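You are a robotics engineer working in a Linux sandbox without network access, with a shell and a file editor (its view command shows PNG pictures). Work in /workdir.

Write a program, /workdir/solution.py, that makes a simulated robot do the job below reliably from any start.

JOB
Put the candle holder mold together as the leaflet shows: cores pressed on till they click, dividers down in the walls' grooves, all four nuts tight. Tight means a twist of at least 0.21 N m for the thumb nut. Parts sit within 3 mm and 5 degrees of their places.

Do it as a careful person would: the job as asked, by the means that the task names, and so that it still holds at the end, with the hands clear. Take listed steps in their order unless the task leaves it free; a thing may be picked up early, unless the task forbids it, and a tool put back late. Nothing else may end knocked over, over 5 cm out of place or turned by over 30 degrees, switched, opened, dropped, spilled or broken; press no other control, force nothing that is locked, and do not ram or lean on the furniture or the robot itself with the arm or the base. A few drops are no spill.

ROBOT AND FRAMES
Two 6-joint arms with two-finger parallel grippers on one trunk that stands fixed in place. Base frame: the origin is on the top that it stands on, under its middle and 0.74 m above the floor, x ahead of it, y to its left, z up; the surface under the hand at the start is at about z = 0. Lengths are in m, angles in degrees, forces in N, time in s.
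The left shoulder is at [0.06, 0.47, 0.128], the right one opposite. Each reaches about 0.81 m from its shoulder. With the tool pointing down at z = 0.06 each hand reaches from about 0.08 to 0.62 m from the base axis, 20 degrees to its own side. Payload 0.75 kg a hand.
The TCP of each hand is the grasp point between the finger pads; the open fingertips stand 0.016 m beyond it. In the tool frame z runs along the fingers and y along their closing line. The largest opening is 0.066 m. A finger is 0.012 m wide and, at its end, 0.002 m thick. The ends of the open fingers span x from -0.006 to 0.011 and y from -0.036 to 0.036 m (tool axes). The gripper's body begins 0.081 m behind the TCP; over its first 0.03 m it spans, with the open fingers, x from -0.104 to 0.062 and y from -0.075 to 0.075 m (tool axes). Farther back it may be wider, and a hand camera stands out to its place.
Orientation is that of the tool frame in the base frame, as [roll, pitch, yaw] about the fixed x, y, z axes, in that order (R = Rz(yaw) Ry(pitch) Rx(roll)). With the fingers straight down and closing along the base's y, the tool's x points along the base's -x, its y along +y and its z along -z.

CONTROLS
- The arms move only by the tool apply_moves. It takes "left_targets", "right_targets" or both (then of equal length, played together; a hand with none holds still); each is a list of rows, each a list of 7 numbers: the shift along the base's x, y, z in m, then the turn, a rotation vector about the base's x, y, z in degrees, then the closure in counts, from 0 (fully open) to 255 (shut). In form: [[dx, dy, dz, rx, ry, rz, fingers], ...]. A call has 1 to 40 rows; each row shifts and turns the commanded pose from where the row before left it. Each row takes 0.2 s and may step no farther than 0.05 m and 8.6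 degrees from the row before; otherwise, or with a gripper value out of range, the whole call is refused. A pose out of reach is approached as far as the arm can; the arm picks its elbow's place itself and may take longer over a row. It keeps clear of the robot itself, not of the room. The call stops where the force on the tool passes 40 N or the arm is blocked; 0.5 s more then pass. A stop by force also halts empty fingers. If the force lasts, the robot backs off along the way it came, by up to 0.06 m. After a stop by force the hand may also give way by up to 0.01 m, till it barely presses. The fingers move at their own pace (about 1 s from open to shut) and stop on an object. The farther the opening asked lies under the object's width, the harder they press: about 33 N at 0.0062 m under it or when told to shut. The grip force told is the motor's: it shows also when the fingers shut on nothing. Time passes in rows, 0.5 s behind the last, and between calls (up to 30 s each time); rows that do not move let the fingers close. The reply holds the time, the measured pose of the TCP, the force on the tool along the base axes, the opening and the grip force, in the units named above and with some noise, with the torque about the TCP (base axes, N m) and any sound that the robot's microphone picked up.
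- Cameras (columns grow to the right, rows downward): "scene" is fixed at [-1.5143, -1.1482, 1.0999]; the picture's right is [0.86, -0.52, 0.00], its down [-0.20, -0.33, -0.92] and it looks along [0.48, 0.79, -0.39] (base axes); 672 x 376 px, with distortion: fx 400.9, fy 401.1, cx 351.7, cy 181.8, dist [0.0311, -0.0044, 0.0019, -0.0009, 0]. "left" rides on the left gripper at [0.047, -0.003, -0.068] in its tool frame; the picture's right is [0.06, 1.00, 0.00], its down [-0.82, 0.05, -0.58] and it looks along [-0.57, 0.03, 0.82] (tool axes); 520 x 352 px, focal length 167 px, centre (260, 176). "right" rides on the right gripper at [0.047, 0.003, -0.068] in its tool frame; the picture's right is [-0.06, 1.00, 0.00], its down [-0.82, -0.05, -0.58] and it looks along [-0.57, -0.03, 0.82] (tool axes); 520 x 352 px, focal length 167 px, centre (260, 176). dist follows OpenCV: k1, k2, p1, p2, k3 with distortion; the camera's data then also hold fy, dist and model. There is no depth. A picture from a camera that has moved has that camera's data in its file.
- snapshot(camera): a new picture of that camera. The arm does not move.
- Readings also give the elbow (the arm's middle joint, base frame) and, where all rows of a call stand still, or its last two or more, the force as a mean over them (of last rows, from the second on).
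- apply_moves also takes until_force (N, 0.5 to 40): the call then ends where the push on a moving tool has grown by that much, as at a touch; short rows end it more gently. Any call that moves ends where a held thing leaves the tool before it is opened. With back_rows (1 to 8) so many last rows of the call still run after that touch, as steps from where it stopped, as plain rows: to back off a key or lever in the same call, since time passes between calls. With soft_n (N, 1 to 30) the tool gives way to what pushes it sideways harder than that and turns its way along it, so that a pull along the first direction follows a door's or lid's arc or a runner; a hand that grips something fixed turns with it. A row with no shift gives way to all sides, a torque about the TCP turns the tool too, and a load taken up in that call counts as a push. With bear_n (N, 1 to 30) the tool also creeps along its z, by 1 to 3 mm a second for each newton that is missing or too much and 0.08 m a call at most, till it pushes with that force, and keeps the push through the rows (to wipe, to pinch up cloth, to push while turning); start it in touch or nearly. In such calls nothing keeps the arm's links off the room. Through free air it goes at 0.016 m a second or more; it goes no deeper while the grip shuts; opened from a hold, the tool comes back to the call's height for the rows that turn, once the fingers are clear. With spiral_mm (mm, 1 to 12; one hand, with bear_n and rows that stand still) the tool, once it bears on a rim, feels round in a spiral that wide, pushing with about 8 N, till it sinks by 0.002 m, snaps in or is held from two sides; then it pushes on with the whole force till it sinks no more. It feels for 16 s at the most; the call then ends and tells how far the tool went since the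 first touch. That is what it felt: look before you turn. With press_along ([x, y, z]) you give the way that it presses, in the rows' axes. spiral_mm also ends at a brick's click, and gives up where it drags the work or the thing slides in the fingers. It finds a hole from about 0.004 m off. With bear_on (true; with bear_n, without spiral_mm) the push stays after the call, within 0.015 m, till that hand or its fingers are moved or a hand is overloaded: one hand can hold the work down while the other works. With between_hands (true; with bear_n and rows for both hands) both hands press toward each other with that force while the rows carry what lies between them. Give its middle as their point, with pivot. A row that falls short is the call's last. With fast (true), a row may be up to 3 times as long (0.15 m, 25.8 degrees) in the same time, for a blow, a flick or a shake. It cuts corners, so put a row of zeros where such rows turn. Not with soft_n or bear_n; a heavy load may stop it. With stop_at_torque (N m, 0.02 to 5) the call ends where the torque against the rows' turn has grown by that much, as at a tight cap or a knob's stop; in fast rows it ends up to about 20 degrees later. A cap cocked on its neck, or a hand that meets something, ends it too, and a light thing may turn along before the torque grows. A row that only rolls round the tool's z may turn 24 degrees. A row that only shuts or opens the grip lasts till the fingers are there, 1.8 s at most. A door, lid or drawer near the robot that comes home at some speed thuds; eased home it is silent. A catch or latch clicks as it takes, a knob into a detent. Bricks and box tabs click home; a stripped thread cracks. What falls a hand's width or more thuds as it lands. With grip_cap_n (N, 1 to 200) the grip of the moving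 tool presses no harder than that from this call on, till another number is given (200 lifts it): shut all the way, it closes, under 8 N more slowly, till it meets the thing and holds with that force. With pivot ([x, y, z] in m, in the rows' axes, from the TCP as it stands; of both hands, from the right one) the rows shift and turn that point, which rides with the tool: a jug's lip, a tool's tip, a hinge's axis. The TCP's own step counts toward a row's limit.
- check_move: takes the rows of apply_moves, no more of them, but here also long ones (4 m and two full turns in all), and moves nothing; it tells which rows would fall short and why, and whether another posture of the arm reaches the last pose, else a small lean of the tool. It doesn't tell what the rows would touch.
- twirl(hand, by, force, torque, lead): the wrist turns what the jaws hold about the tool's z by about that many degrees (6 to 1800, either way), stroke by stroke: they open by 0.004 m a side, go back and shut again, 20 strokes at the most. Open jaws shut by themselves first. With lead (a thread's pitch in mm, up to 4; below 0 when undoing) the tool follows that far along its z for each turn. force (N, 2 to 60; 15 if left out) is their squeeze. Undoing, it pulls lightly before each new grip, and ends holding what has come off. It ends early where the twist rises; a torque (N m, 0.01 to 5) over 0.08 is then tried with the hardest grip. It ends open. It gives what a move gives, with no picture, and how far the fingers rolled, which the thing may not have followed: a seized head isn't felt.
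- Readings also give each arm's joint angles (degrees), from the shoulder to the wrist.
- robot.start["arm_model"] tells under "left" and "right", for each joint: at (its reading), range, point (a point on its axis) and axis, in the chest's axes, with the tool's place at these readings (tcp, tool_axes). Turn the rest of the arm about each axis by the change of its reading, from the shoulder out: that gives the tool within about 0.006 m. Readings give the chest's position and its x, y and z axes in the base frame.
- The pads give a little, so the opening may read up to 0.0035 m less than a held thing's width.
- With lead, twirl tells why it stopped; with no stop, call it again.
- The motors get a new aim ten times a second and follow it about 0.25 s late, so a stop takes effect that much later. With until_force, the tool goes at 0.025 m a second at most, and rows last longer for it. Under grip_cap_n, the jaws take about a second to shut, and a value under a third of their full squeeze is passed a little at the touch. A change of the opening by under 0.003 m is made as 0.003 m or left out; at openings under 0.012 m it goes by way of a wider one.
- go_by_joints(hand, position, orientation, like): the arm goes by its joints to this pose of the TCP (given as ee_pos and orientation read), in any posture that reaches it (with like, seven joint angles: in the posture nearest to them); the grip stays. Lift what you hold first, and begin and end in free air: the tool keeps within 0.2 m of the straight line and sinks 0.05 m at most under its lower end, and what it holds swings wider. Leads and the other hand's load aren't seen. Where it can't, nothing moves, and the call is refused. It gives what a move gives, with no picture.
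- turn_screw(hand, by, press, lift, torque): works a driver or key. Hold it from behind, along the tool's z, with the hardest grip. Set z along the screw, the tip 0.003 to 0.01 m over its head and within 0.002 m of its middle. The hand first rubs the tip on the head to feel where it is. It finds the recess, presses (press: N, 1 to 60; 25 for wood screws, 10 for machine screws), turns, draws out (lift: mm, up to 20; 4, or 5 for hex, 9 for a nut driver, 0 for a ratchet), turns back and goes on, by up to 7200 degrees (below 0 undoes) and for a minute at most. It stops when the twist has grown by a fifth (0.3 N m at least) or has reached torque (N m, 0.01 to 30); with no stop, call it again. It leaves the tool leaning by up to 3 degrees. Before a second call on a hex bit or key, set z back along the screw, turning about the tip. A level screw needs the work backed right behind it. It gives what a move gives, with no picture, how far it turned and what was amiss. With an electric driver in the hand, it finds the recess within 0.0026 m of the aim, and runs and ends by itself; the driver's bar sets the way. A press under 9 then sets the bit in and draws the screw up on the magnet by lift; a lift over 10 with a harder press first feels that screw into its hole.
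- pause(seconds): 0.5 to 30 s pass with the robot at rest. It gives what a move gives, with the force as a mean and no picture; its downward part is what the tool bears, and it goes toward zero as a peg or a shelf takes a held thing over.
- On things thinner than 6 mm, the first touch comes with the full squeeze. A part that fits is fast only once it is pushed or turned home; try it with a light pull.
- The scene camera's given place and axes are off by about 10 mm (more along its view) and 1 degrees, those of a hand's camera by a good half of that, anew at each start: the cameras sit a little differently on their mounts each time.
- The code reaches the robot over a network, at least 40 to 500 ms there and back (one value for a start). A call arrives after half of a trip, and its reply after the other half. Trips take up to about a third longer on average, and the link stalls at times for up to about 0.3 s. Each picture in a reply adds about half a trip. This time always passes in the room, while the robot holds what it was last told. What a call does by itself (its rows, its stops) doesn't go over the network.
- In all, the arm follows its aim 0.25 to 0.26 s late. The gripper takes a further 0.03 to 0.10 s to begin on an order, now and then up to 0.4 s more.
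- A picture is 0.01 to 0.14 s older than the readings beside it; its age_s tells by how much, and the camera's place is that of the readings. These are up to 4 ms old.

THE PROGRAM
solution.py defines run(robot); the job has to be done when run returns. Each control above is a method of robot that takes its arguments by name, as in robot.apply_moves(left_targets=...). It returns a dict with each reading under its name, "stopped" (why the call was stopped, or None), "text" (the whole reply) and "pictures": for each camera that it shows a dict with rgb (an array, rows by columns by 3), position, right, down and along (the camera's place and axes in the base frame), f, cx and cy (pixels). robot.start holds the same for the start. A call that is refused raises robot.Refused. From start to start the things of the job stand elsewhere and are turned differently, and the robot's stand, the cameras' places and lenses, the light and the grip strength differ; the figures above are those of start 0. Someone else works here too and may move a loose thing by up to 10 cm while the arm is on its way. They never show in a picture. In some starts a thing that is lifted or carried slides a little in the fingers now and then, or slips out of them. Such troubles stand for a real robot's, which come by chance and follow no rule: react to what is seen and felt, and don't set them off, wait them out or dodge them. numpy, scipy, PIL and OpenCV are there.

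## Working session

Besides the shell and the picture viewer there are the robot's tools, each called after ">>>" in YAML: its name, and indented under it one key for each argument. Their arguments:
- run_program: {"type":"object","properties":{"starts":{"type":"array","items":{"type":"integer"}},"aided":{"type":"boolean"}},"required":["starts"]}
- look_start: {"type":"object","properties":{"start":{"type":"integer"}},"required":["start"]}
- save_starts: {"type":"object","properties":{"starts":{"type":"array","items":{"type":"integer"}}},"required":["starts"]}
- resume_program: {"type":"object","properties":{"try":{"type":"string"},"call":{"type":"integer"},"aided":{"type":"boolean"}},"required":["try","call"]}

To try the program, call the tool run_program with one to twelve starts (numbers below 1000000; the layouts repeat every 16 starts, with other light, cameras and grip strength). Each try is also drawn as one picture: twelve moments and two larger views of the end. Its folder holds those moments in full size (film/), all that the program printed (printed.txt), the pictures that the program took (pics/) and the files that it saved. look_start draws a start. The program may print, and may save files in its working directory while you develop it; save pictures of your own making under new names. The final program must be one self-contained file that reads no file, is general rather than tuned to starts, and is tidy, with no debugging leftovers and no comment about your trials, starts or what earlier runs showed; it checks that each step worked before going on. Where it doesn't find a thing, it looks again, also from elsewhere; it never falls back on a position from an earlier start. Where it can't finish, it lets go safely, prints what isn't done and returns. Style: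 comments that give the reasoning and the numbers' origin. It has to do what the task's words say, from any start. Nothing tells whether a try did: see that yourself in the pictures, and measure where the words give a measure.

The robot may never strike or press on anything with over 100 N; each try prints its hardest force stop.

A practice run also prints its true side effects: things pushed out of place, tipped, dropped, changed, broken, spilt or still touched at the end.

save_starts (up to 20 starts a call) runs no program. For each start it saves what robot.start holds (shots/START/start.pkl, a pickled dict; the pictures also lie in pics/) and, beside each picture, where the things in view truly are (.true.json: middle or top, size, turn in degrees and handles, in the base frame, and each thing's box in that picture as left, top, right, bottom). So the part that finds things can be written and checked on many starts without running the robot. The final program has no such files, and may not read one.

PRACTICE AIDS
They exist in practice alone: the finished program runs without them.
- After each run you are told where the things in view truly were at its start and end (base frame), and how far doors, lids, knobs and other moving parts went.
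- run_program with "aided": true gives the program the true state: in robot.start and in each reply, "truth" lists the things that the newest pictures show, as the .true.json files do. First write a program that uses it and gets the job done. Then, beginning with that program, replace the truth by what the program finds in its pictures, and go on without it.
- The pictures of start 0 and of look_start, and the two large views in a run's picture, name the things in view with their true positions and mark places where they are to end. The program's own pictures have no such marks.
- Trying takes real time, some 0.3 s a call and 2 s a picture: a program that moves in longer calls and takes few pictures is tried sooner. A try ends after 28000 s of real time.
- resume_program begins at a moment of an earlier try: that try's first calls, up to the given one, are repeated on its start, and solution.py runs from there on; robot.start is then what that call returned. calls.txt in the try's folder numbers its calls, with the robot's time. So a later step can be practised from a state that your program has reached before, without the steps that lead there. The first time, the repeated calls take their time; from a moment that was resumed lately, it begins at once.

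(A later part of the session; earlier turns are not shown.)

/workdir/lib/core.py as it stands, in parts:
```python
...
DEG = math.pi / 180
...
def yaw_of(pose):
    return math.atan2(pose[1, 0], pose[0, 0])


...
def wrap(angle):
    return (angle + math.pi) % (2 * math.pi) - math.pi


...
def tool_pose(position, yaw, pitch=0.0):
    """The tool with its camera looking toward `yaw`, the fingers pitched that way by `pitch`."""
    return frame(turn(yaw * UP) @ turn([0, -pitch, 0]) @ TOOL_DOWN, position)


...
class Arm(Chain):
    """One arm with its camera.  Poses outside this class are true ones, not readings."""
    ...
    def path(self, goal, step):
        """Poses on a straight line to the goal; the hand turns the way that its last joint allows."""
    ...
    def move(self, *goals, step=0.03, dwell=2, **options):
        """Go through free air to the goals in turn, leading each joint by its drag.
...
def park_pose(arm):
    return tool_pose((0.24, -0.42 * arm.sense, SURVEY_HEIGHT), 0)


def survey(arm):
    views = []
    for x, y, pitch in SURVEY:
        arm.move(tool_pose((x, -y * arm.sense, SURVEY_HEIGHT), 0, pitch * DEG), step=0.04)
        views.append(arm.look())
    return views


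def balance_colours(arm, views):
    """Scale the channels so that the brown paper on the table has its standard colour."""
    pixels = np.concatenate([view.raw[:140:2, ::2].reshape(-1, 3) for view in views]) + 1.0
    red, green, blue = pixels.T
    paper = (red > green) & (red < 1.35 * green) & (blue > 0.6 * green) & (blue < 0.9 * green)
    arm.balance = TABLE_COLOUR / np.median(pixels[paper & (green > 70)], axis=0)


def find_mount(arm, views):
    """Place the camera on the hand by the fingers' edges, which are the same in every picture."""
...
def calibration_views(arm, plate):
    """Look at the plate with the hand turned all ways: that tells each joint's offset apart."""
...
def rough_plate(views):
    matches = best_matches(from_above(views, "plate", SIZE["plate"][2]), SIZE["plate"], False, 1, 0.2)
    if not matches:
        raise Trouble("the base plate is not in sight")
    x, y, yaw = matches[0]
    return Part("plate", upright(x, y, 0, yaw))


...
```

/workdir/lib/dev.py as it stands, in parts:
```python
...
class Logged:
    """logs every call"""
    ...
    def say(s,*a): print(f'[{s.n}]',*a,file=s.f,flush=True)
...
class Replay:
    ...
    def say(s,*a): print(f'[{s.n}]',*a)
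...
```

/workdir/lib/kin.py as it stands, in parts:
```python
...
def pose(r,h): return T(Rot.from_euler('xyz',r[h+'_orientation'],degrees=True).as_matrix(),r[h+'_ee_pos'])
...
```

View /workdir/tmp/a.png

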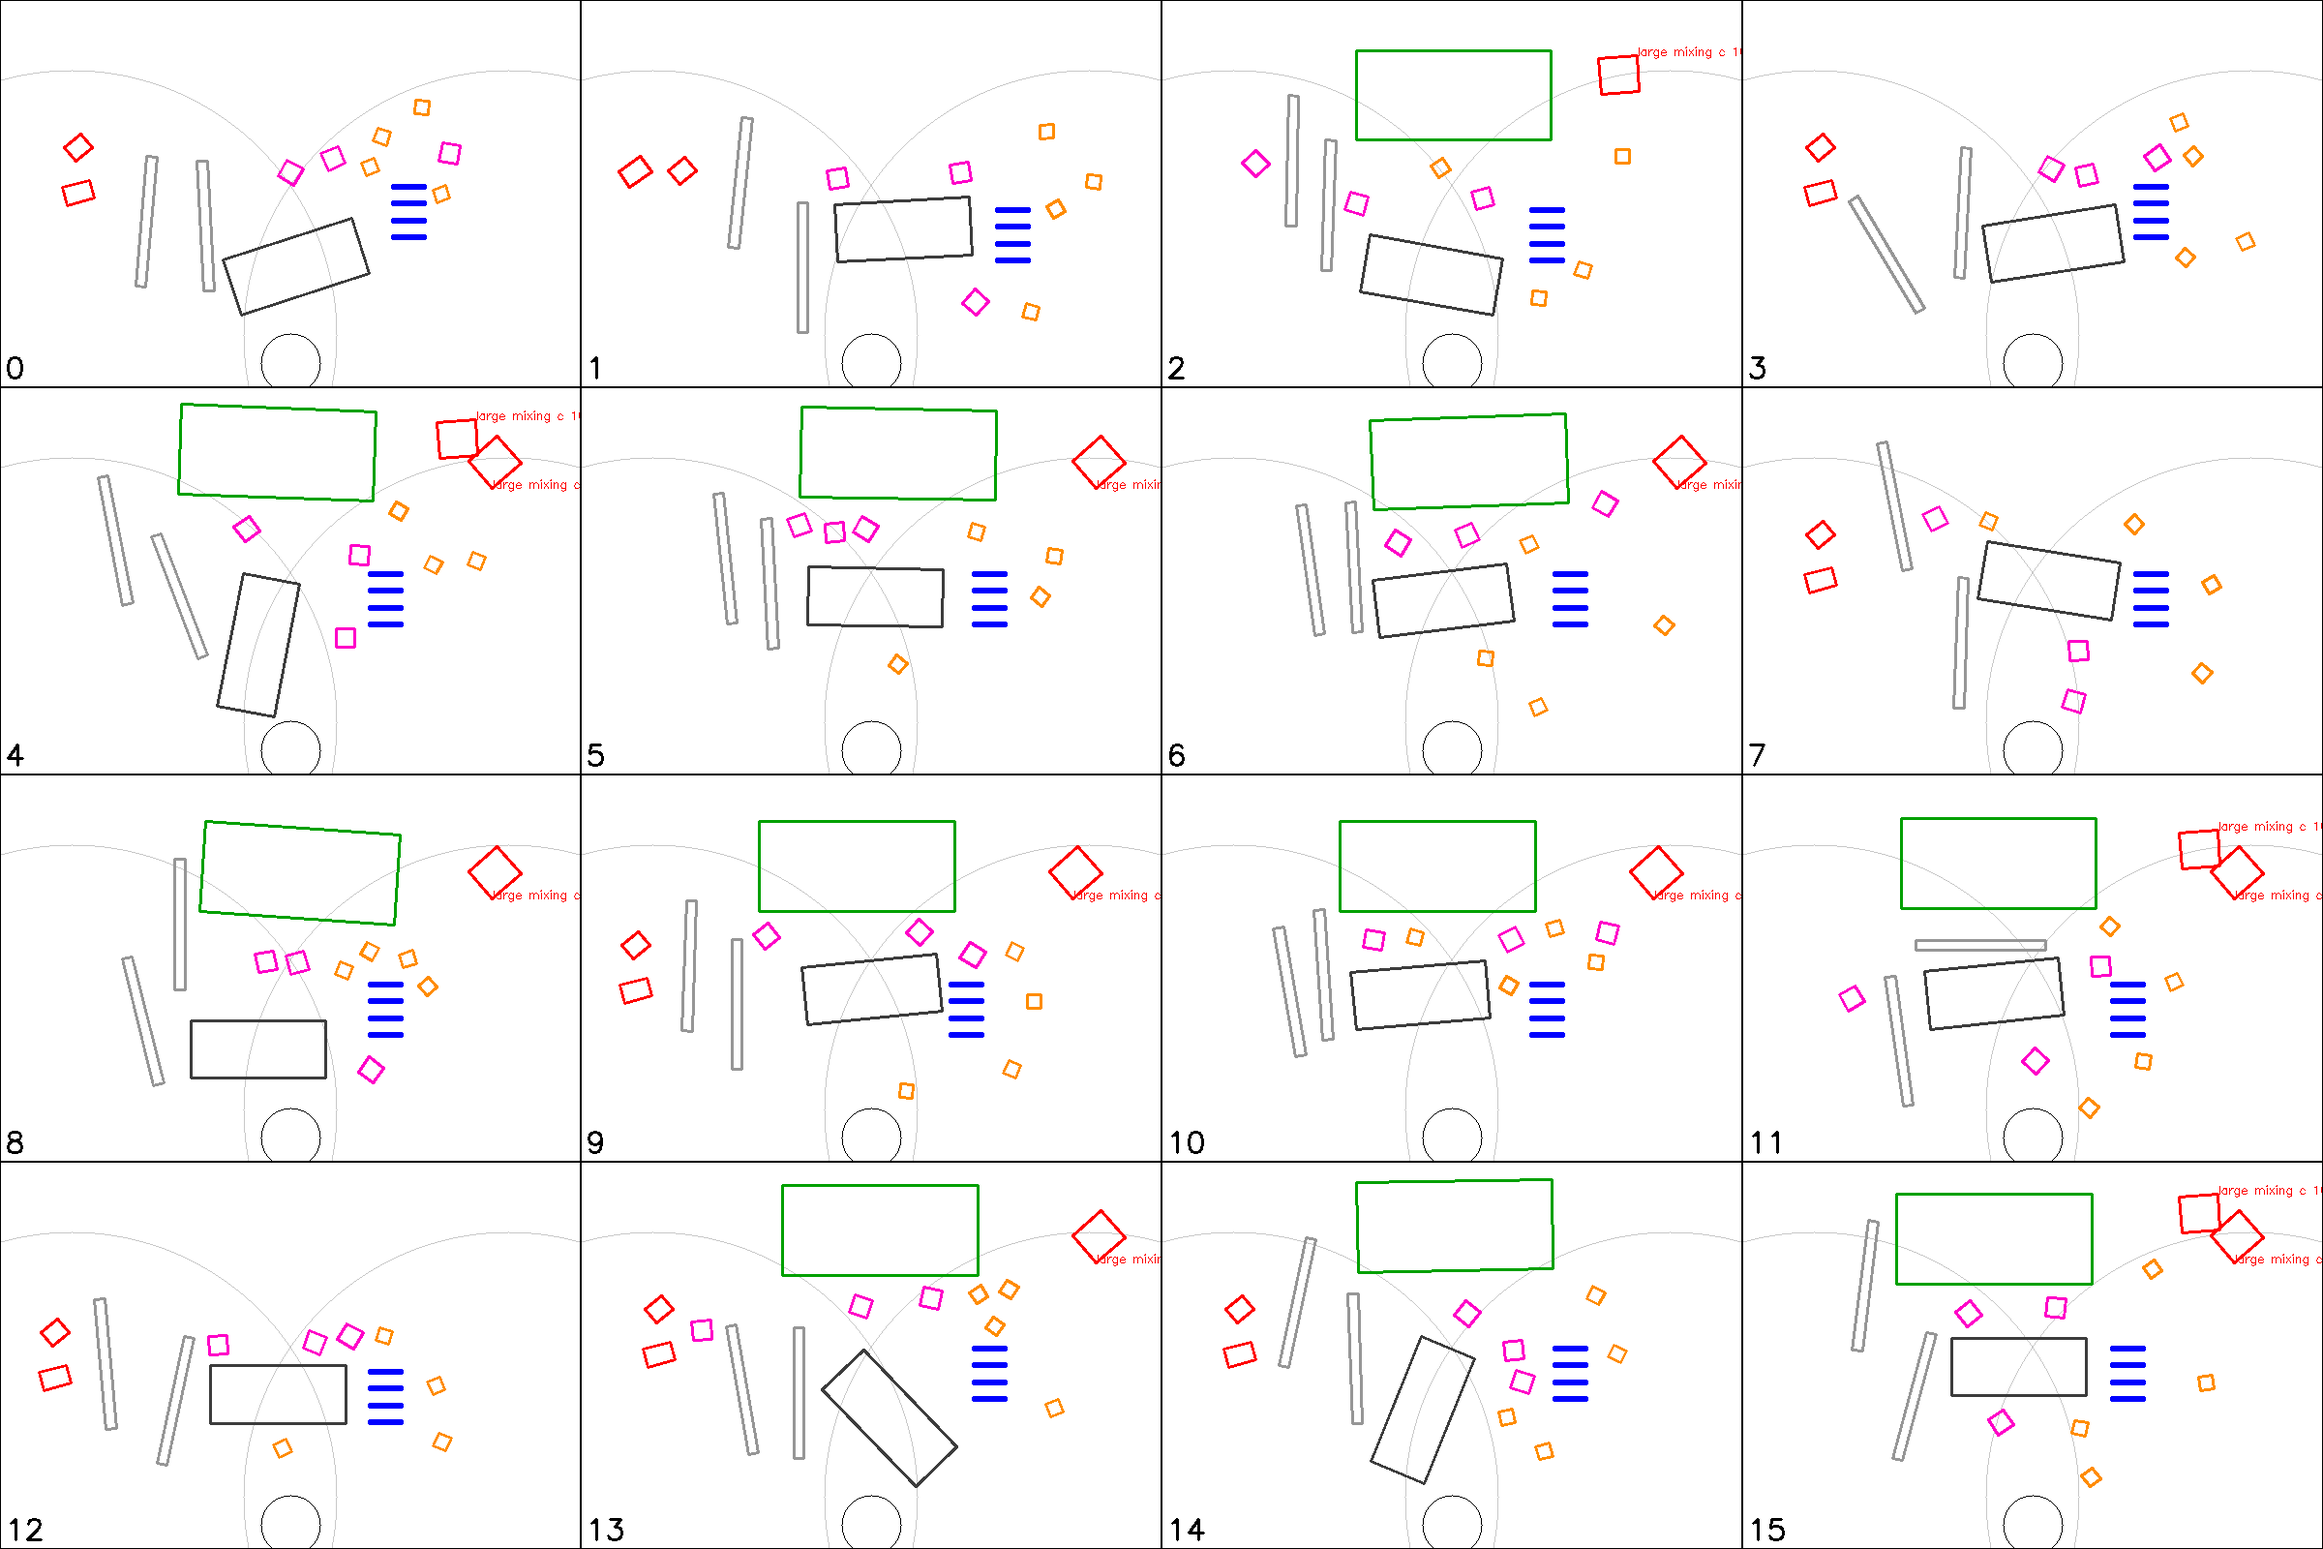

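```bash
cd /workdir; python tools/mont.py tmp/a.png 0.75 2 runs/014_start8/v010_over.png runs/014_start8/v046_above.png runs/014_start8/v054_over.png runs/014_start8/v073_over.png runs/014_start8/v104_over.png runs/014_start8/v112_twirl.png; ls runs/012_start8 | head -40; cat tools/mont.py
```

```text
calls.txt
film
film.png
log.pkl
log.txt
pics
printed.txt
shots.pkl
solution.py
v002_above.png
v011_held.png
v014_over.png
v016_over.png
v036_pressed.png
v039_done.png
v041_above.png
v047_held.png
v050_over.png
v052_over.png
v087_pressed.png
v090_done.png
v093_above.png
v101_held.png
v104_over.png
v106_over.png
v158_pressed.png
v161_done.png
import sys, cv2, numpy as np
# usage: mont.py out scale cols files...
out,scale,cols=sys.argv[1],float(sys.argv[2]),int(sys.argv[3])
ims=[]
for f in sys.argv[4:]:
    rot=f.endswith('@'); f=f.rstrip('@')
    im=cv2.imread(f)
    if rot: im=im[::-1,::-1]
    im=cv2.resize(im,None,fx=scale,fy=scale,interpolation=cv2.INTER_CUBIC if scale>=1 else cv2.INTER_AREA)
    cv2.putText(im,f.split('/')[-1][:-4],(5,im.shape[0]-8),0,0.6,(0,255,255),2)
    ims.append(im)
h=max(i.shape[0] for i in ims); w=max(i.shape[1] for i in ims)
ims=[cv2.copyMakeBorder(i,0,h-i.shape[0],0,w-i.shape[1],cv2.BORDER_CONSTANT) for i in ims]
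while len(ims)%cols: ims.append(np.zeros_like(ims[0]))
cv2.imwrite(out,np.vstack([np.hstack(ims[i:i+cols]) for i in range(0,len(ims),cols)]))
```

View /workdir/tmp/a.png

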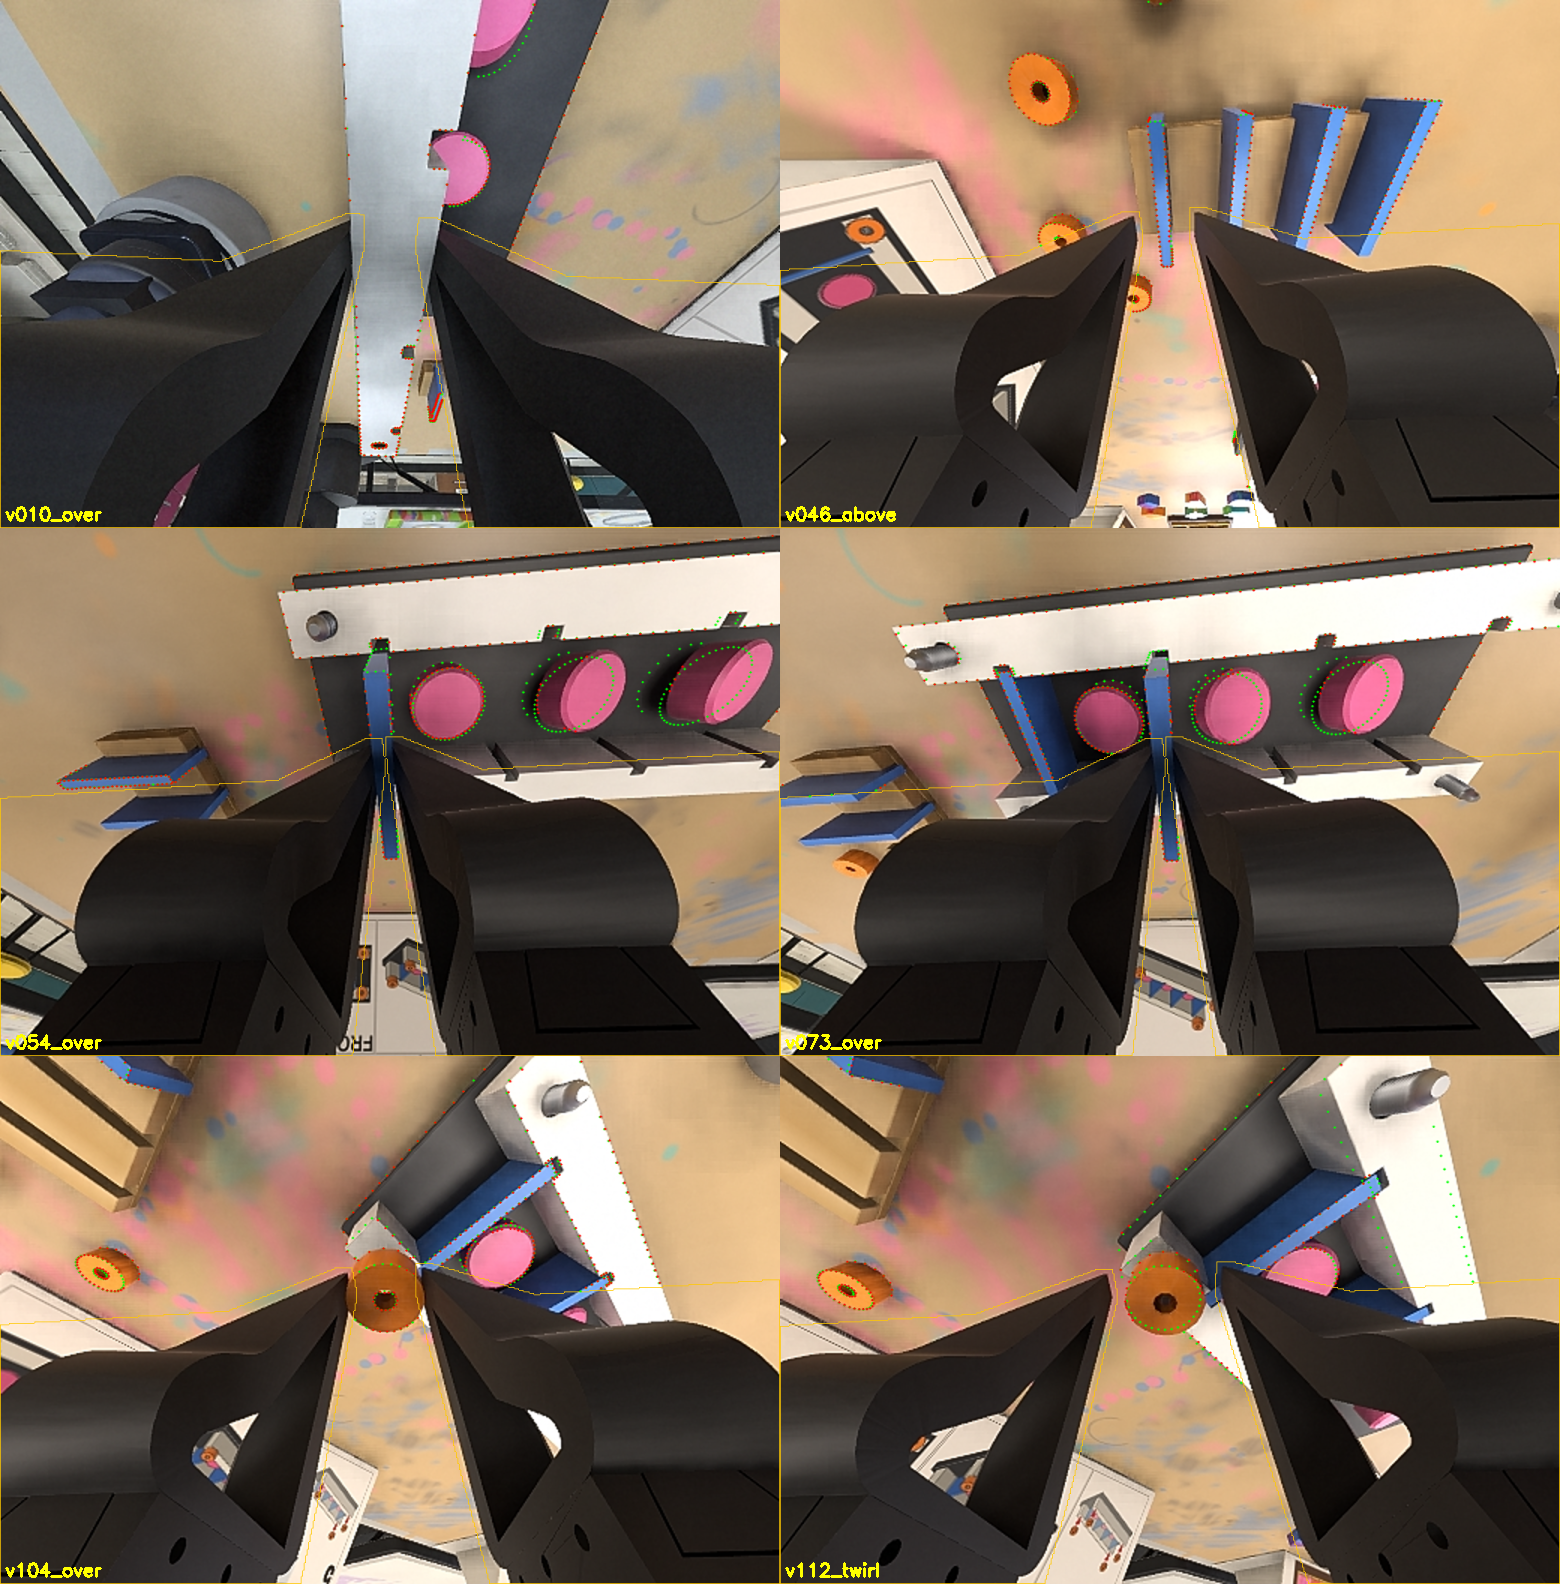

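```bash
cd /workdir; cat > solution.py <<'E'
import sys; sys.path.insert(0,'/workdir/lib')
from core import *
import dev
def run(robot):
    R=dev.Logged(robot); arms=[Arm(R,s) for s in('left','right')]; views={}
    for a in arms: a.move(park_pose(a),step=.04)
    for a in arms:
        views[a]=survey(a); a.move(park_pose(a),step=.04); balance_colours(a,views[a]); find_mount(a,views[a])
    plate=rough_plate(views[arms[0]]+views[arms[1]])
    for a in arms:
        views[a]+=calibration_views(a,plate); a.move(park_pose(a),step=.04)
    if abs(plate.pose[0,3]-.22)<.02 and abs(wrap(2*yaw_of(plate.pose)))<.6:
      a=arms[0]
      for x,y in((.09,.049),(.115,.07),(.125,.09),(.15,.1)):
        for yaw in range(-220,101,20):
            rows=[];cur=a.reading
            g0=tool_pose((.24,.3,.078),yaw*DEG); g=tool_pose((x,y,.078),yaw*DEG)
            rows=[list(g0[:3,3]-cur[:3,3])+[0,0,yaw/2,80],[0,0,0,0,0,yaw/2,80],list(g[:3,3]-g0[:3,3])+[0,0,0,80]]
            try: r=robot.check_move(left_targets=[[float(v) for v in q] for q in rows]); R.say(x,y,yaw,r['text'][:300])
            except robot.Refused as e: R.say(x,y,yaw,'refused',e)
E
```

```text
(no output)
```

>>> run_program:
  starts: [0,1,2,3,4,5,6,7,9,10,11,15]
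  aided: true

```text
start 0: the program ran to its end; ended at 88 s after 46 calls; force stops 0; side effects: none; picture: runs/015_start0/film.png
truly, at the start (base frame, m): mold base plate middle [0.207, -0.013, 0.038], turned 108.0 degrees; grooved mold wall middle [0.295, 0.182, 0.02], turned -177.0 degrees; grooved mold wall middle [0.304, 0.31, 0.02], turned -5.0 degrees; mold divider middle [0.271, -0.255, 0.026], turned -90.0 degrees; mold divider middle [0.307, -0.255, 0.026], turned -90.0 degrees; mold divider middle [0.343, -0.255, 0.026], turned -90.0 degrees; mold divider middle [0.379, -0.255, 0.026], turned -90.0 degrees; round mold core middle [0.41, -0.001, 0.009], turned -30.0 degrees; round mold core middle [0.44, -0.092, 0.009], turned -66.0 degrees; round mold core middle [0.451, -0.343, 0.009], turned 169.0 degrees; thumb nut middle [0.422, -0.172, 0.007], turned -160.0 degrees; thumb nut middle [0.55, -0.283, 0.007], turned 177.0 degrees; thumb nut middle [0.487, -0.197, 0.007], turned 72.0 degrees; thumb nut middle [0.363, -0.325, 0.007], turned 110.0 degrees; poured mosaic piece middle [0.366, 0.456, 0.008], turned -75.0 degrees; poured mosaic piece middle [0.463, 0.456, 0.008], turned -140.0 degrees
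truly, at the end (base frame, m): mold base plate middle [0.207, -0.013, 0.038], turned 108.0 degrees; grooved mold wall middle [0.295, 0.182, 0.02], turned -177.0 degrees; grooved mold wall middle [0.304, 0.31, 0.02], turned -5.0 degrees; mold divider middle [0.271, -0.255, 0.026], turned -90.0 degrees; mold divider middle [0.307, -0.255, 0.026], turned -90.0 degrees; mold divider middle [0.343, -0.255, 0.026], turned -90.0 degrees; mold divider middle [0.379, -0.255, 0.026], turned -90.0 degrees; round mold core middle [0.41, -0.001, 0.009], turned -30.0 degrees; round mold core middle [0.44, -0.092, 0.009], turned -66.0 degrees; round mold core middle [0.451, -0.343, 0.009], turned 169.0 degrees; thumb nut middle [0.422, -0.172, 0.007], turned -160.0 degrees; thumb nut middle [0.55, -0.283, 0.007], turned 177.0 degrees; thumb nut middle [0.487, -0.197, 0.007], turned 72.0 degrees; thumb nut middle [0.363, -0.325, 0.007], turned 110.0 degrees; poured mosaic piece middle [0.26, 0.454, 0.008], turned -120.0 degrees; poured mosaic piece middle [0.366, 0.456, 0.008], turned -75.0 degrees

start 1: the program ran to its end; ended at 99 s after 46 calls; force stops 0; side effects: none; picture: runs/015_start1/film.png
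truly, at the start (base frame, m): mold base plate middle [0.287, -0.069, 0.038], turned -87.0 degrees; grooved mold wall middle [0.205, 0.147, 0.02], turned -180.0 degrees; grooved mold wall middle [0.387, 0.281, 0.02], turned 174.0 degrees; mold divider middle [0.221, -0.305, 0.026], turned -90.0 degrees; mold divider middle [0.257, -0.305, 0.026], turned -90.0 degrees; mold divider middle [0.293, -0.305, 0.026], turned -90.0 degrees; mold divider middle [0.329, -0.305, 0.026], turned -90.0 degrees; round mold core middle [0.397, 0.072, 0.009], turned 11.0 degrees; round mold core middle [0.41, -0.193, 0.009], turned 99.0 degrees; round mold core middle [0.131, -0.225, 0.009], turned -131.0 degrees; thumb nut middle [0.498, -0.378, 0.007], turned -177.0 degrees; thumb nut middle [0.39, -0.479, 0.007], turned 174.0 degrees; thumb nut middle [0.331, -0.398, 0.007], turned -61.0 degrees; thumb nut middle [0.11, -0.344, 0.007], turned -104.0 degrees; poured mosaic piece middle [0.412, 0.508, 0.008], turned -55.0 degrees; poured mosaic piece middle [0.413, 0.406, 0.008], turned -140.0 degrees
truly, at the end (base frame, m): mold base plate middle [0.287, -0.069, 0.038], turned -87.0 degrees; grooved mold wall middle [0.205, 0.147, 0.02], turned -180.0 degrees; grooved mold wall middle [0.387, 0.281, 0.02], turned 174.0 degrees; mold divider middle [0.221, -0.305, 0.026], turned -90.0 degrees; mold divider middle [0.257, -0.305, 0.026], turned -90.0 degrees; mold divider middle [0.293, -0.305, 0.026], turned -90.0 degrees; mold divider middle [0.329, -0.305, 0.026], turned -90.0 degrees; round mold core middle [0.397, 0.072, 0.009], turned 11.0 degrees; round mold core middle [0.41, -0.193, 0.009], turned 99.0 degrees; round mold core middle [0.131, -0.225, 0.009], turned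 -131.0 degrees; thumb nut middle [0.498, -0.378, 0.007], turned -177.0 degrees; thumb nut middle [0.39, -0.479, 0.007], turned 174.0 degrees; thumb nut middle [0.331, -0.398, 0.007], turned -61.0 degrees; thumb nut middle [0.11, -0.344, 0.007], turned -104.0 degrees; poured mosaic piece middle [0.21, 0.404, 0.008], turned -120.0 degrees; poured mosaic piece middle [0.316, 0.406, 0.008], turned -75.0 degrees

start 2: the program ran to its end; ended at 90 s after 46 calls; force stops 0; side effects: none; picture: runs/015_start2/film.png
truly, at the start (base frame, m): mold base plate middle [0.189, 0.044, 0.038], turned 80.0 degrees; grooved mold wall middle [0.339, 0.265, 0.02], turned 178.0 degrees; grooved mold wall middle [0.435, 0.343, 0.02], turned -1.0 degrees; mold divider middle [0.221, -0.205, 0.026], turned -90.0 degrees; mold divider middle [0.257, -0.205, 0.026], turned -90.0 degrees; mold divider middle [0.293, -0.205, 0.026], turned -90.0 degrees; mold divider middle [0.329, -0.205, 0.026], turned -90.0 degrees; round mold core middle [0.429, 0.422, 0.009], turned -136.0 degrees; round mold core middle [0.354, -0.067, 0.009], turned 105.0 degrees; round mold core middle [0.343, 0.205, 0.009], turned 74.0 degrees; thumb nut middle [0.42, 0.024, 0.007], turned 124.0 degrees; thumb nut middle [0.2, -0.283, 0.007], turned 71.0 degrees; thumb nut middle [0.444, -0.367, 0.007], turned 90.0 degrees; thumb nut middle [0.14, -0.188, 0.007], turned 177.0 degrees; leaflet middle [0.576, -0.004, 0.133], turned -90.0 degrees; large mixing cup middle [0.62, -0.36, 0.054], turned -86.0 degrees
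truly, at the end (base frame, m): mold base plate middle [0.189, 0.044, 0.038], turned 80.0 degrees; grooved mold wall middle [0.339, 0.265, 0.02], turned 178.0 degrees; grooved mold wall middle [0.435, 0.343, 0.02], turned -1.0 degrees; mold divider middle [0.221, -0.205, 0.026], turned -90.0 degrees; mold divider middle [0.257, -0.205, 0.026], turned -90.0 degrees; mold divider middle [0.293, -0.205, 0.026], turned -90.0 degrees; mold divider middle [0.329, -0.205, 0.026], turned -90.0 degrees; round mold core middle [0.429, 0.422, 0.009], turned -136.0 degrees; round mold core middle [0.354, -0.067, 0.009], turned 105.0 degrees; round mold core middle [0.343, 0.205, 0.009], turned 74.0 degrees; thumb nut middle [0.42, 0.024, 0.007], turned 124.0 degrees; thumb nut middle [0.2, -0.283, 0.007], turned 71.0 degrees; thumb nut middle [0.444, -0.367, 0.007], turned 90.0 degrees; thumb nut middle [0.14, -0.188, 0.007], turned 177.0 degrees; poured mosaic piece middle [0.21, 0.504, 0.008], turned -120.0 degrees; poured mosaic piece middle [0.316, 0.506, 0.008], turned -75.0 degrees

start 3: the program ran to its end; ended at 94 s after 46 calls; force stops 0; side effects: none; picture: runs/015_start3/film.png
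truly, at the start (base frame, m): mold base plate middle [0.257, -0.045, 0.038], turned 99.0 degrees; grooved mold wall middle [0.323, 0.15, 0.02], turned 177.0 degrees; grooved mold wall middle [0.233, 0.314, 0.02], turned -149.0 degrees; mold divider middle [0.271, -0.255, 0.026], turned -90.0 degrees; mold divider middle [0.307, -0.255, 0.026], turned -90.0 degrees; mold divider middle [0.343, -0.255, 0.026], turned -90.0 degrees; mold divider middle [0.379, -0.255, 0.026], turned -90.0 degrees; round mold core middle [0.418, -0.04, 0.009], turned 60.0 degrees; round mold core middle [0.441, -0.269, 0.009], turned 36.0 degrees; round mold core middle [0.404, -0.116, 0.009], turned 13.0 degrees; thumb nut middle [0.517, -0.316, 0.007], turned 111.0 degrees; thumb nut middle [0.261, -0.458, 0.007], turned -155.0 degrees; thumb nut middle [0.445, -0.346, 0.007], turned 42.0 degrees; thumb nut middle [0.227, -0.329, 0.007], turned 136.0 degrees; poured mosaic piece middle [0.366, 0.456, 0.008], turned -75.0 degrees; poured mosaic piece middle [0.463, 0.456, 0.008], turned -140.0 degrees
truly, at the end (base frame, m): mold base plate middle [0.257, -0.045, 0.038], turned 99.0 degrees; grooved mold wall middle [0.323, 0.15, 0.02], turned 177.0 degrees; grooved mold wall middle [0.233, 0.314, 0.02], turned -149.0 degrees; mold divider middle [0.271, -0.255, 0.026], turned -90.0 degrees; mold divider middle [0.307, -0.255, 0.026], turned -90.0 degrees; mold divider middle [0.343, -0.255, 0.026], turned -90.0 degrees; mold divider middle [0.379, -0.255, 0.026], turned -90.0 degrees; round mold core middle [0.418, -0.04, 0.009], turned 60.0 degrees; round mold core middle [0.441, -0.269, 0.009], turned 36.0 degrees; round mold core middle [0.404, -0.116, 0.009], turned 13.0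 degrees; thumb nut middle [0.517, -0.316, 0.007], turned 111.0 degrees; thumb nut middle [0.261, -0.458, 0.007], turned -155.0 degrees; thumb nut middle [0.445, -0.346, 0.007], turned 42.0 degrees; thumb nut middle [0.227, -0.329, 0.007], turned 136.0 degrees; poured mosaic piece middle [0.26, 0.454, 0.008], turned -120.0 degrees; poured mosaic piece middle [0.26, 0.555, 0.008], turned -20.0 degrees

start 4: the program ran to its end; ended at 91 s after 114 calls; force stops 0; side effects: none; picture: runs/015_start4/film.png
truly, at the start (base frame, m): mold base plate middle [0.226, 0.068, 0.038], turned -11.0 degrees; grooved mold wall middle [0.332, 0.239, 0.02], turned -159.0 degrees; grooved mold wall middle [0.452, 0.377, 0.02], turned -169.0 degrees; mold divider middle [0.271, -0.205, 0.026], turned -90.0 degrees; mold divider middle [0.307, -0.205, 0.026], turned -90.0 degrees; mold divider middle [0.343, -0.205, 0.026], turned -90.0 degrees; mold divider middle [0.379, -0.205, 0.026], turned -90.0 degrees; round mold core middle [0.42, -0.149, 0.009], turned 88.0 degrees; round mold core middle [0.476, 0.093, 0.009], turned 35.0 degrees; round mold core middle [0.242, -0.118, 0.009], turned 0.0 degrees; thumb nut middle [0.514, -0.233, 0.007], turned -30.0 degrees; thumb nut middle [0.399, -0.308, 0.007], turned -117.0 degrees; thumb nut middle [0.408, -0.401, 0.007], turned -21.0 degrees; leaflet middle [0.64, 0.028, 0.133], turned -92.0 degrees
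truly, at the end (base frame, m): mold base plate middle [0.226, 0.068, 0.038], turned -11.0 degrees; grooved mold wall middle [0.332, 0.239, 0.02], turned -159.0 degrees; grooved mold wall middle [0.452, 0.377, 0.02], turned -169.0 degrees; mold divider middle [0.271, -0.205, 0.026], turned -90.0 degrees; mold divider middle [0.307, -0.205, 0.026], turned -90.0 degrees; mold divider middle [0.343, -0.205, 0.026], turned -90.0 degrees; mold divider middle [0.379, -0.205, 0.026], turned -90.0 degrees; round mold core middle [0.42, -0.149, 0.009], turned 88.0 degrees; round mold core middle [0.476, 0.093, 0.009], turned 35.0 degrees; round mold core middle [0.242, -0.118, 0.009], turned 0.0 degrees; thumb nut middle [0.141, -0.24, 0.007], turned 79.0 degrees; thumb nut middle [0.514, -0.233, 0.007], turned -30.0 degrees; thumb nut middle [0.399, -0.308, 0.007], turned -117.0 degrees; thumb nut middle [0.408, -0.401, 0.007], turned -21.0 degrees; poured mosaic piece middle [0.26, 0.605, 0.008], turned -20.0 degrees; large mixing cup middle [0.62, -0.44, 0.054], turned 131.0 degrees

start 5: the program ran to its end; ended at 108 s after 46 calls; force stops 0; side effects: none; picture: runs/015_start5/film.png
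truly, at the start (base frame, m): mold base plate middle [0.33, -0.01, 0.038], turned -91.0 degrees; grooved mold wall middle [0.358, 0.218, 0.02], turned -177.0 degrees; grooved mold wall middle [0.413, 0.314, 0.02], turned -174.0 degrees; mold divider middle [0.271, -0.255, 0.026], turned -90.0 degrees; mold divider middle [0.307, -0.255, 0.026], turned -90.0 degrees; mold divider middle [0.343, -0.255, 0.026], turned -90.0 degrees; mold divider middle [0.379, -0.255, 0.026], turned -90.0 degrees; round mold core middle [0.469, 0.078, 0.009], turned 5.0 degrees; round mold core middle [0.476, 0.012, 0.009], turned -31.0 degrees; round mold core middle [0.484, 0.154, 0.009], turned -160.0 degrees; thumb nut middle [0.33, -0.365, 0.007], turned -37.0 degrees; thumb nut middle [0.47, -0.227, 0.007], turned -17.0 degrees; thumb nut middle [0.418, -0.395, 0.007], turned 80.0 degrees; thumb nut middle [0.185, -0.058, 0.007], turned 51.0 degrees; leaflet middle [0.638, -0.059, 0.133], turned -91.0 degrees; large mixing cup middle [0.62, -0.49, 0.054], turned 131.0 degrees
truly, at the end (base frame, m): mold base plate middle [0.33, -0.01, 0.038], turned -91.0 degrees; grooved mold wall middle [0.358, 0.218, 0.02], turned -177.0 degrees; grooved mold wall middle [0.413, 0.314, 0.02], turned -174.0 degrees; mold divider middle [0.271, -0.255, 0.026], turned -90.0 degrees; mold divider middle [0.307, -0.255, 0.026], turned -90.0 degrees; mold divider middle [0.343, -0.255, 0.026], turned -90.0 degrees; mold divider middle [0.379, -0.255, 0.026], turned -90.0 degrees; round mold core middle [0.469, 0.078, 0.009], turned 5.0 degrees; round mold core middle [0.476, 0.012, 0.009], turned -31.0 degrees; round mold core middle [0.484, 0.154, 0.009], turned -160.0 degrees; thumb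 nut middle [0.33, -0.365, 0.007], turned -37.0 degrees; thumb nut middle [0.47, -0.227, 0.007], turned -17.0 degrees; thumb nut middle [0.418, -0.395, 0.007], turned 80.0 degrees; thumb nut middle [0.185, -0.058, 0.007], turned 51.0 degrees; poured mosaic piece middle [0.26, 0.454, 0.008], turned -120.0 degrees; poured mosaic piece middle [0.366, 0.456, 0.008], turned -75.0 degrees

start 6: the program ran to its end; ended at 92 s after 46 calls; force stops 0; side effects: none; picture: runs/015_start6/film.png
truly, at the start (base frame, m): mold base plate middle [0.321, 0.018, 0.038], turned -83.0 degrees; grooved mold wall middle [0.394, 0.21, 0.02], turned -177.0 degrees; grooved mold wall middle [0.388, 0.304, 0.02], turned 8.0 degrees; mold divider middle [0.271, -0.255, 0.026], turned -90.0 degrees; mold divider middle [0.307, -0.255, 0.026], turned -90.0 degrees; mold divider middle [0.343, -0.255, 0.026], turned -90.0 degrees; mold divider middle [0.379, -0.255, 0.026], turned -90.0 degrees; round mold core middle [0.446, 0.116, 0.009], turned -32.0 degrees; round mold core middle [0.53, -0.33, 0.009], turned 150.0 degrees; round mold core middle [0.463, -0.033, 0.009], turned 114.0 degrees; thumb nut middle [0.093, -0.186, 0.007], turned -155.0 degrees; thumb nut middle [0.443, -0.167, 0.007], turned 114.0 degrees; thumb nut middle [0.198, -0.073, 0.007], turned 87.0 degrees; thumb nut middle [0.269, -0.457, 0.007], turned -40.0 degrees; leaflet middle [0.621, -0.038, 0.133], turned -88.0 degrees; large mixing cup middle [0.62, -0.49, 0.054], turned 131.0 degrees
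truly, at the end (base frame, m): mold base plate middle [0.321, 0.018, 0.038], turned -83.0 degrees; grooved mold wall middle [0.394, 0.21, 0.02], turned -177.0 degrees; grooved mold wall middle [0.388, 0.304, 0.02], turned 8.0 degrees; mold divider middle [0.271, -0.255, 0.026], turned -90.0 degrees; mold divider middle [0.307, -0.255, 0.026], turned -90.0 degrees; mold divider middle [0.343, -0.255, 0.026], turned -90.0 degrees; mold divider middle [0.379, -0.255, 0.026], turned -90.0 degrees; round mold core middle [0.446, 0.116, 0.009], turned -32.0 degrees; round mold core middle [0.53, -0.33, 0.009], turned 150.0 degrees; round mold core middle [0.463, -0.033, 0.009], turned 114.0 degrees; thumb nut middle [0.093, -0.186, 0.007], turned -155.0 degrees; thumb nut middle [0.443, -0.167, 0.007], turned 114.0 degrees; thumb nut middle [0.198, -0.073, 0.007], turned 87.0 degrees; thumb nut middle [0.269, -0.457, 0.007], turned -40.0 degrees; poured mosaic piece middle [0.26, 0.454, 0.008], turned -120.0 degrees; poured mosaic piece middle [0.366, 0.456, 0.008], turned -75.0 degrees

start 7: the program ran to its end; ended at 88 s after 46 calls; force stops 0; side effects: none; picture: runs/015_start7/film.png
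truly, at the start (base frame, m): mold base plate middle [0.364, -0.036, 0.038], turned -99.0 degrees; grooved mold wall middle [0.231, 0.154, 0.02], turned -2.0 degrees; grooved mold wall middle [0.525, 0.297, 0.02], turned -169.0 degrees; mold divider middle [0.271, -0.255, 0.026], turned -90.0 degrees; mold divider middle [0.307, -0.255, 0.026], turned -90.0 degrees; mold divider middle [0.343, -0.255, 0.026], turned -90.0 degrees; mold divider middle [0.379, -0.255, 0.026], turned -90.0 degrees; round mold core middle [0.214, -0.099, 0.009], turned -179.0 degrees; round mold core middle [0.498, 0.21, 0.009], turned -63.0 degrees; round mold core middle [0.106, -0.089, 0.009], turned 163.0 degrees; thumb nut middle [0.493, 0.094, 0.007], turned 158.0 degrees; thumb nut middle [0.486, -0.219, 0.007], turned 45.0 degrees; thumb nut middle [0.166, -0.365, 0.007], turned 138.0 degrees; thumb nut middle [0.357, -0.386, 0.007], turned 121.0 degrees; poured mosaic piece middle [0.366, 0.456, 0.008], turned -75.0 degrees; poured mosaic piece middle [0.463, 0.456, 0.008], turned -140.0 degrees
truly, at the end (base frame, m): mold base plate middle [0.364, -0.036, 0.038], turned -99.0 degrees; grooved mold wall middle [0.231, 0.154, 0.02], turned -2.0 degrees; grooved mold wall middle [0.525, 0.297, 0.02], turned -169.0 degrees; mold divider middle [0.271, -0.255, 0.026], turned -90.0 degrees; mold divider middle [0.307, -0.255, 0.026], turned -90.0 degrees; mold divider middle [0.343, -0.255, 0.026], turned -90.0 degrees; mold divider middle [0.379, -0.255, 0.026], turned -90.0 degrees; round mold core middle [0.214, -0.099, 0.009], turned -179.0 degrees; round mold core middle [0.498, 0.21, 0.009], turned -63.0 degrees; round mold core middle [0.106, -0.089, 0.009], turned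 163.0 degrees; thumb nut middle [0.493, 0.094, 0.007], turned 158.0 degrees; thumb nut middle [0.486, -0.219, 0.007], turned 45.0 degrees; thumb nut middle [0.166, -0.365, 0.007], turned 138.0 degrees; thumb nut middle [0.357, -0.386, 0.007], turned 121.0 degrees; poured mosaic piece middle [0.366, 0.456, 0.008], turned -75.0 degrees; poured mosaic piece middle [0.26, 0.555, 0.008], turned -20.0 degrees

start 9: the program ran to its end; ended at 90 s after 46 calls; force stops 0; side effects: none; picture: runs/015_start9/film.png
truly, at the start (base frame, m): mold base plate middle [0.319, -0.002, 0.038], turned -84.0 degrees; grooved mold wall middle [0.287, 0.289, 0.02], turned -180.0 degrees; grooved mold wall middle [0.369, 0.391, 0.02], turned 178.0 degrees; mold divider middle [0.221, -0.205, 0.026], turned -90.0 degrees; mold divider middle [0.257, -0.205, 0.026], turned -90.0 degrees; mold divider middle [0.293, -0.205, 0.026], turned -90.0 degrees; mold divider middle [0.329, -0.205, 0.026], turned -90.0 degrees; round mold core middle [0.433, 0.225, 0.009], turned -140.0 degrees; round mold core middle [0.393, -0.219, 0.009], turned 148.0 degrees; round mold core middle [0.442, -0.104, 0.009], turned 46.0 degrees; thumb nut middle [0.292, -0.351, 0.007], turned 90.0 degrees; thumb nut middle [0.1, -0.076, 0.007], turned 176.0 degrees; thumb nut middle [0.147, -0.304, 0.007], turned 68.0 degrees; thumb nut middle [0.4, -0.309, 0.007], turned -26.0 degrees; leaflet middle [0.584, 0.03, 0.133], turned -90.0 degrees; large mixing cup middle [0.57, -0.44, 0.054], turned 131.0 degrees
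truly, at the end (base frame, m): mold base plate middle [0.319, -0.002, 0.038], turned -84.0 degrees; grooved mold wall middle [0.287, 0.289, 0.02], turned -180.0 degrees; grooved mold wall middle [0.369, 0.391, 0.02], turned 178.0 degrees; mold divider middle [0.221, -0.205, 0.026], turned -90.0 degrees; mold divider middle [0.257, -0.205, 0.026], turned -90.0 degrees; mold divider middle [0.293, -0.205, 0.026], turned -90.0 degrees; mold divider middle [0.329, -0.205, 0.026], turned -90.0 degrees; round mold core middle [0.433, 0.225, 0.009], turned -140.0 degrees; round mold core middle [0.393, -0.219, 0.009], turned 148.0 degrees; round mold core middle [0.442, -0.104, 0.009], turned 46.0 degrees; thumb nut middle [0.292, -0.351, 0.007], turned 90.0 degrees; thumb nut middle [0.1, -0.076, 0.007], turned 176.0 degrees; thumb nut middle [0.147, -0.304, 0.007], turned 68.0 degrees; thumb nut middle [0.4, -0.309, 0.007], turned -26.0 degrees; poured mosaic piece middle [0.21, 0.605, 0.008], turned -20.0 degrees; large mixing cup middle [0.57, -0.44, 0.054], turned 131.0 degrees

start 10: the program ran to its end; ended at 93 s after 46 calls; force stops 0; side effects: none; picture: runs/015_start10/film.png
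truly, at the start (base frame, m): mold base plate middle [0.306, 0.067, 0.038], turned -85.0 degrees; grooved mold wall middle [0.35, 0.276, 0.02], turned -176.0 degrees; grooved mold wall middle [0.314, 0.349, 0.02], turned -170.0 degrees; mold divider middle [0.221, -0.205, 0.026], turned -90.0 degrees; mold divider middle [0.257, -0.205, 0.026], turned -90.0 degrees; mold divider middle [0.293, -0.205, 0.026], turned -90.0 degrees; mold divider middle [0.329, -0.205, 0.026], turned -90.0 degrees; round mold core middle [0.425, 0.168, 0.009], turned -99.0 degrees; round mold core middle [0.426, -0.128, 0.009], turned -151.0 degrees; round mold core middle [0.44, -0.335, 0.009], turned -104.0 degrees; thumb nut middle [0.327, -0.123, 0.007], turned -122.0 degrees; thumb nut middle [0.45, -0.222, 0.007], turned -74.0 degrees; thumb nut middle [0.431, 0.079, 0.007], turned 165.0 degrees; thumb nut middle [0.377, -0.311, 0.007], turned 177.0 degrees; leaflet middle [0.584, 0.03, 0.133], turned -90.0 degrees; large mixing cup middle [0.57, -0.44, 0.054], turned 131.0 degrees
truly, at the end (base frame, m): mold base plate middle [0.306, 0.067, 0.038], turned -85.0 degrees; grooved mold wall middle [0.35, 0.276, 0.02], turned -176.0 degrees; grooved mold wall middle [0.314, 0.349, 0.02], turned -170.0 degrees; mold divider middle [0.221, -0.205, 0.026], turned -90.0 degrees; mold divider middle [0.257, -0.205, 0.026], turned -90.0 degrees; mold divider middle [0.293, -0.205, 0.026], turned -90.0 degrees; mold divider middle [0.329, -0.205, 0.026], turned -90.0 degrees; round mold core middle [0.425, 0.168, 0.009], turned -99.0 degrees; round mold core middle [0.426, -0.128, 0.009], turned -151.0 degrees; round mold core middle [0.44, -0.335, 0.009], turned -104.0 degrees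; thumb nut middle [0.327, -0.123, 0.007], turned -122.0 degrees; thumb nut middle [0.45, -0.222, 0.007], turned -74.0 degrees; thumb nut middle [0.431, 0.079, 0.007], turned 165.0 degrees; thumb nut middle [0.377, -0.311, 0.007], turned 177.0 degrees; poured mosaic piece middle [0.316, 0.506, 0.008], turned -75.0 degrees; poured mosaic piece middle [0.413, 0.506, 0.008], turned -140.0 degrees

start 11: the program ran to its end; ended at 87 s after 46 calls; force stops 0; side effects: none; picture: runs/015_start11/film.png
truly, at the start (base frame, m): mold base plate middle [0.31, 0.082, 0.038], turned 96.0 degrees; grooved mold wall middle [0.414, 0.112, 0.02], turned 90.0 degrees; grooved mold wall middle [0.207, 0.287, 0.02], turned -172.0 degrees; mold divider middle [0.221, -0.205, 0.026], turned -90.0 degrees; mold divider middle [0.257, -0.205, 0.026], turned -90.0 degrees; mold divider middle [0.293, -0.205, 0.026], turned -90.0 degrees; mold divider middle [0.329, -0.205, 0.026], turned -90.0 degrees; round mold core middle [0.299, 0.389, 0.009], turned 120.0 degrees; round mold core middle [0.165, -0.006, 0.009], turned 136.0 degrees; round mold core middle [0.368, -0.147, 0.009], turned 1.0 degrees; thumb nut middle [0.064, -0.122, 0.007], turned 139.0 degrees; thumb nut middle [0.454, -0.167, 0.007], turned -131.0 degrees; thumb nut middle [0.335, -0.305, 0.007], turned 114.0 degrees; thumb nut middle [0.164, -0.238, 0.007], turned 172.0 degrees; large mixing cup middle [0.57, -0.44, 0.054], turned 131.0 degrees; large mixing cup middle [0.62, -0.36, 0.054], turned -86.0 degrees
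truly, at the end (base frame, m): mold base plate middle [0.31, 0.082, 0.038], turned 96.0 degrees; grooved mold wall middle [0.414, 0.112, 0.02], turned 90.0 degrees; grooved mold wall middle [0.207, 0.287, 0.02], turned -172.0 degrees; mold divider middle [0.221, -0.205, 0.026], turned -90.0 degrees; mold divider middle [0.257, -0.205, 0.026], turned -90.0 degrees; mold divider middle [0.293, -0.205, 0.026], turned -90.0 degrees; mold divider middle [0.329, -0.205, 0.026], turned -90.0 degrees; round mold core middle [0.299, 0.389, 0.009], turned 120.0 degrees; round mold core middle [0.165, -0.006, 0.009], turned 136.0 degrees; round mold core middle [0.368, -0.147, 0.009], turned 1.0 degrees; thumb nut middle [0.064, -0.122, 0.007], turned 139.0 degrees; thumb nut middle [0.454, -0.167, 0.007], turned -131.0 degrees; thumb nut middle [0.335, -0.305, 0.007], turned 114.0 degrees; thumb nut middle [0.164, -0.238, 0.007], turned 172.0 degrees; poured mosaic piece middle [0.21, 0.504, 0.008], turned -120.0 degrees; poured mosaic piece middle [0.316, 0.506, 0.008], turned -75.0 degrees

start 15: the program ran to its end; ended at 95 s after 46 calls; force stops 0; side effects: none; picture: runs/015_start15/film.png
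truly, at the start (base frame, m): mold base plate middle [0.34, 0.03, 0.038], turned -90.0 degrees; grooved mold wall middle [0.276, 0.254, 0.02], turned 165.0 degrees; grooved mold wall middle [0.514, 0.36, 0.02], turned -7.0 degrees; mold divider middle [0.271, -0.205, 0.026], turned -90.0 degrees; mold divider middle [0.307, -0.205, 0.026], turned -90.0 degrees; mold divider middle [0.343, -0.205, 0.026], turned -90.0 degrees; mold divider middle [0.379, -0.205, 0.026], turned -90.0 degrees; round mold core middle [0.467, -0.05, 0.009], turned 86.0 degrees; round mold core middle [0.454, 0.138, 0.009], turned -52.0 degrees; round mold core middle [0.22, 0.068, 0.009], turned -146.0 degrees; thumb nut middle [0.102, -0.126, 0.007], turned 128.0 degrees; thumb nut middle [0.55, -0.258, 0.007], turned 38.0 degrees; thumb nut middle [0.305, -0.374, 0.007], turned 97.0 degrees; large mixing cup middle [0.62, -0.44, 0.054], turned 131.0 degrees; leaflet middle [0.615, 0.082, 0.133], turned -90.0 degrees; large mixing cup middle [0.67, -0.36, 0.054], turned -86.0 degrees
truly, at the end (base frame, m): mold base plate middle [0.34, 0.03, 0.038], turned -90.0 degrees; grooved mold wall middle [0.276, 0.254, 0.02], turned 165.0 degrees; grooved mold wall middle [0.514, 0.36, 0.02], turned -7.0 degrees; mold divider middle [0.271, -0.205, 0.026], turned -90.0 degrees; mold divider middle [0.307, -0.205, 0.026], turned -90.0 degrees; mold divider middle [0.343, -0.205, 0.026], turned -90.0 degrees; mold divider middle [0.379, -0.205, 0.026], turned -90.0 degrees; round mold core middle [0.467, -0.05, 0.009], turned 86.0 degrees; round mold core middle [0.454, 0.138, 0.009], turned -52.0 degrees; round mold core middle [0.22, 0.068, 0.009], turned -146.0 degrees; thumb nut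 middle [0.102, -0.126, 0.007], turned 128.0 degrees; thumb nut middle [0.55, -0.258, 0.007], turned 38.0 degrees; thumb nut middle [0.305, -0.374, 0.007], turned 97.0 degrees; thumb nut middle [0.208, -0.102, 0.007], turned -100.0 degrees; poured mosaic piece middle [0.366, 0.506, 0.008], turned -75.0 degrees; poured mosaic piece middle [0.463, 0.506, 0.008], turned -140.0 degrees
```

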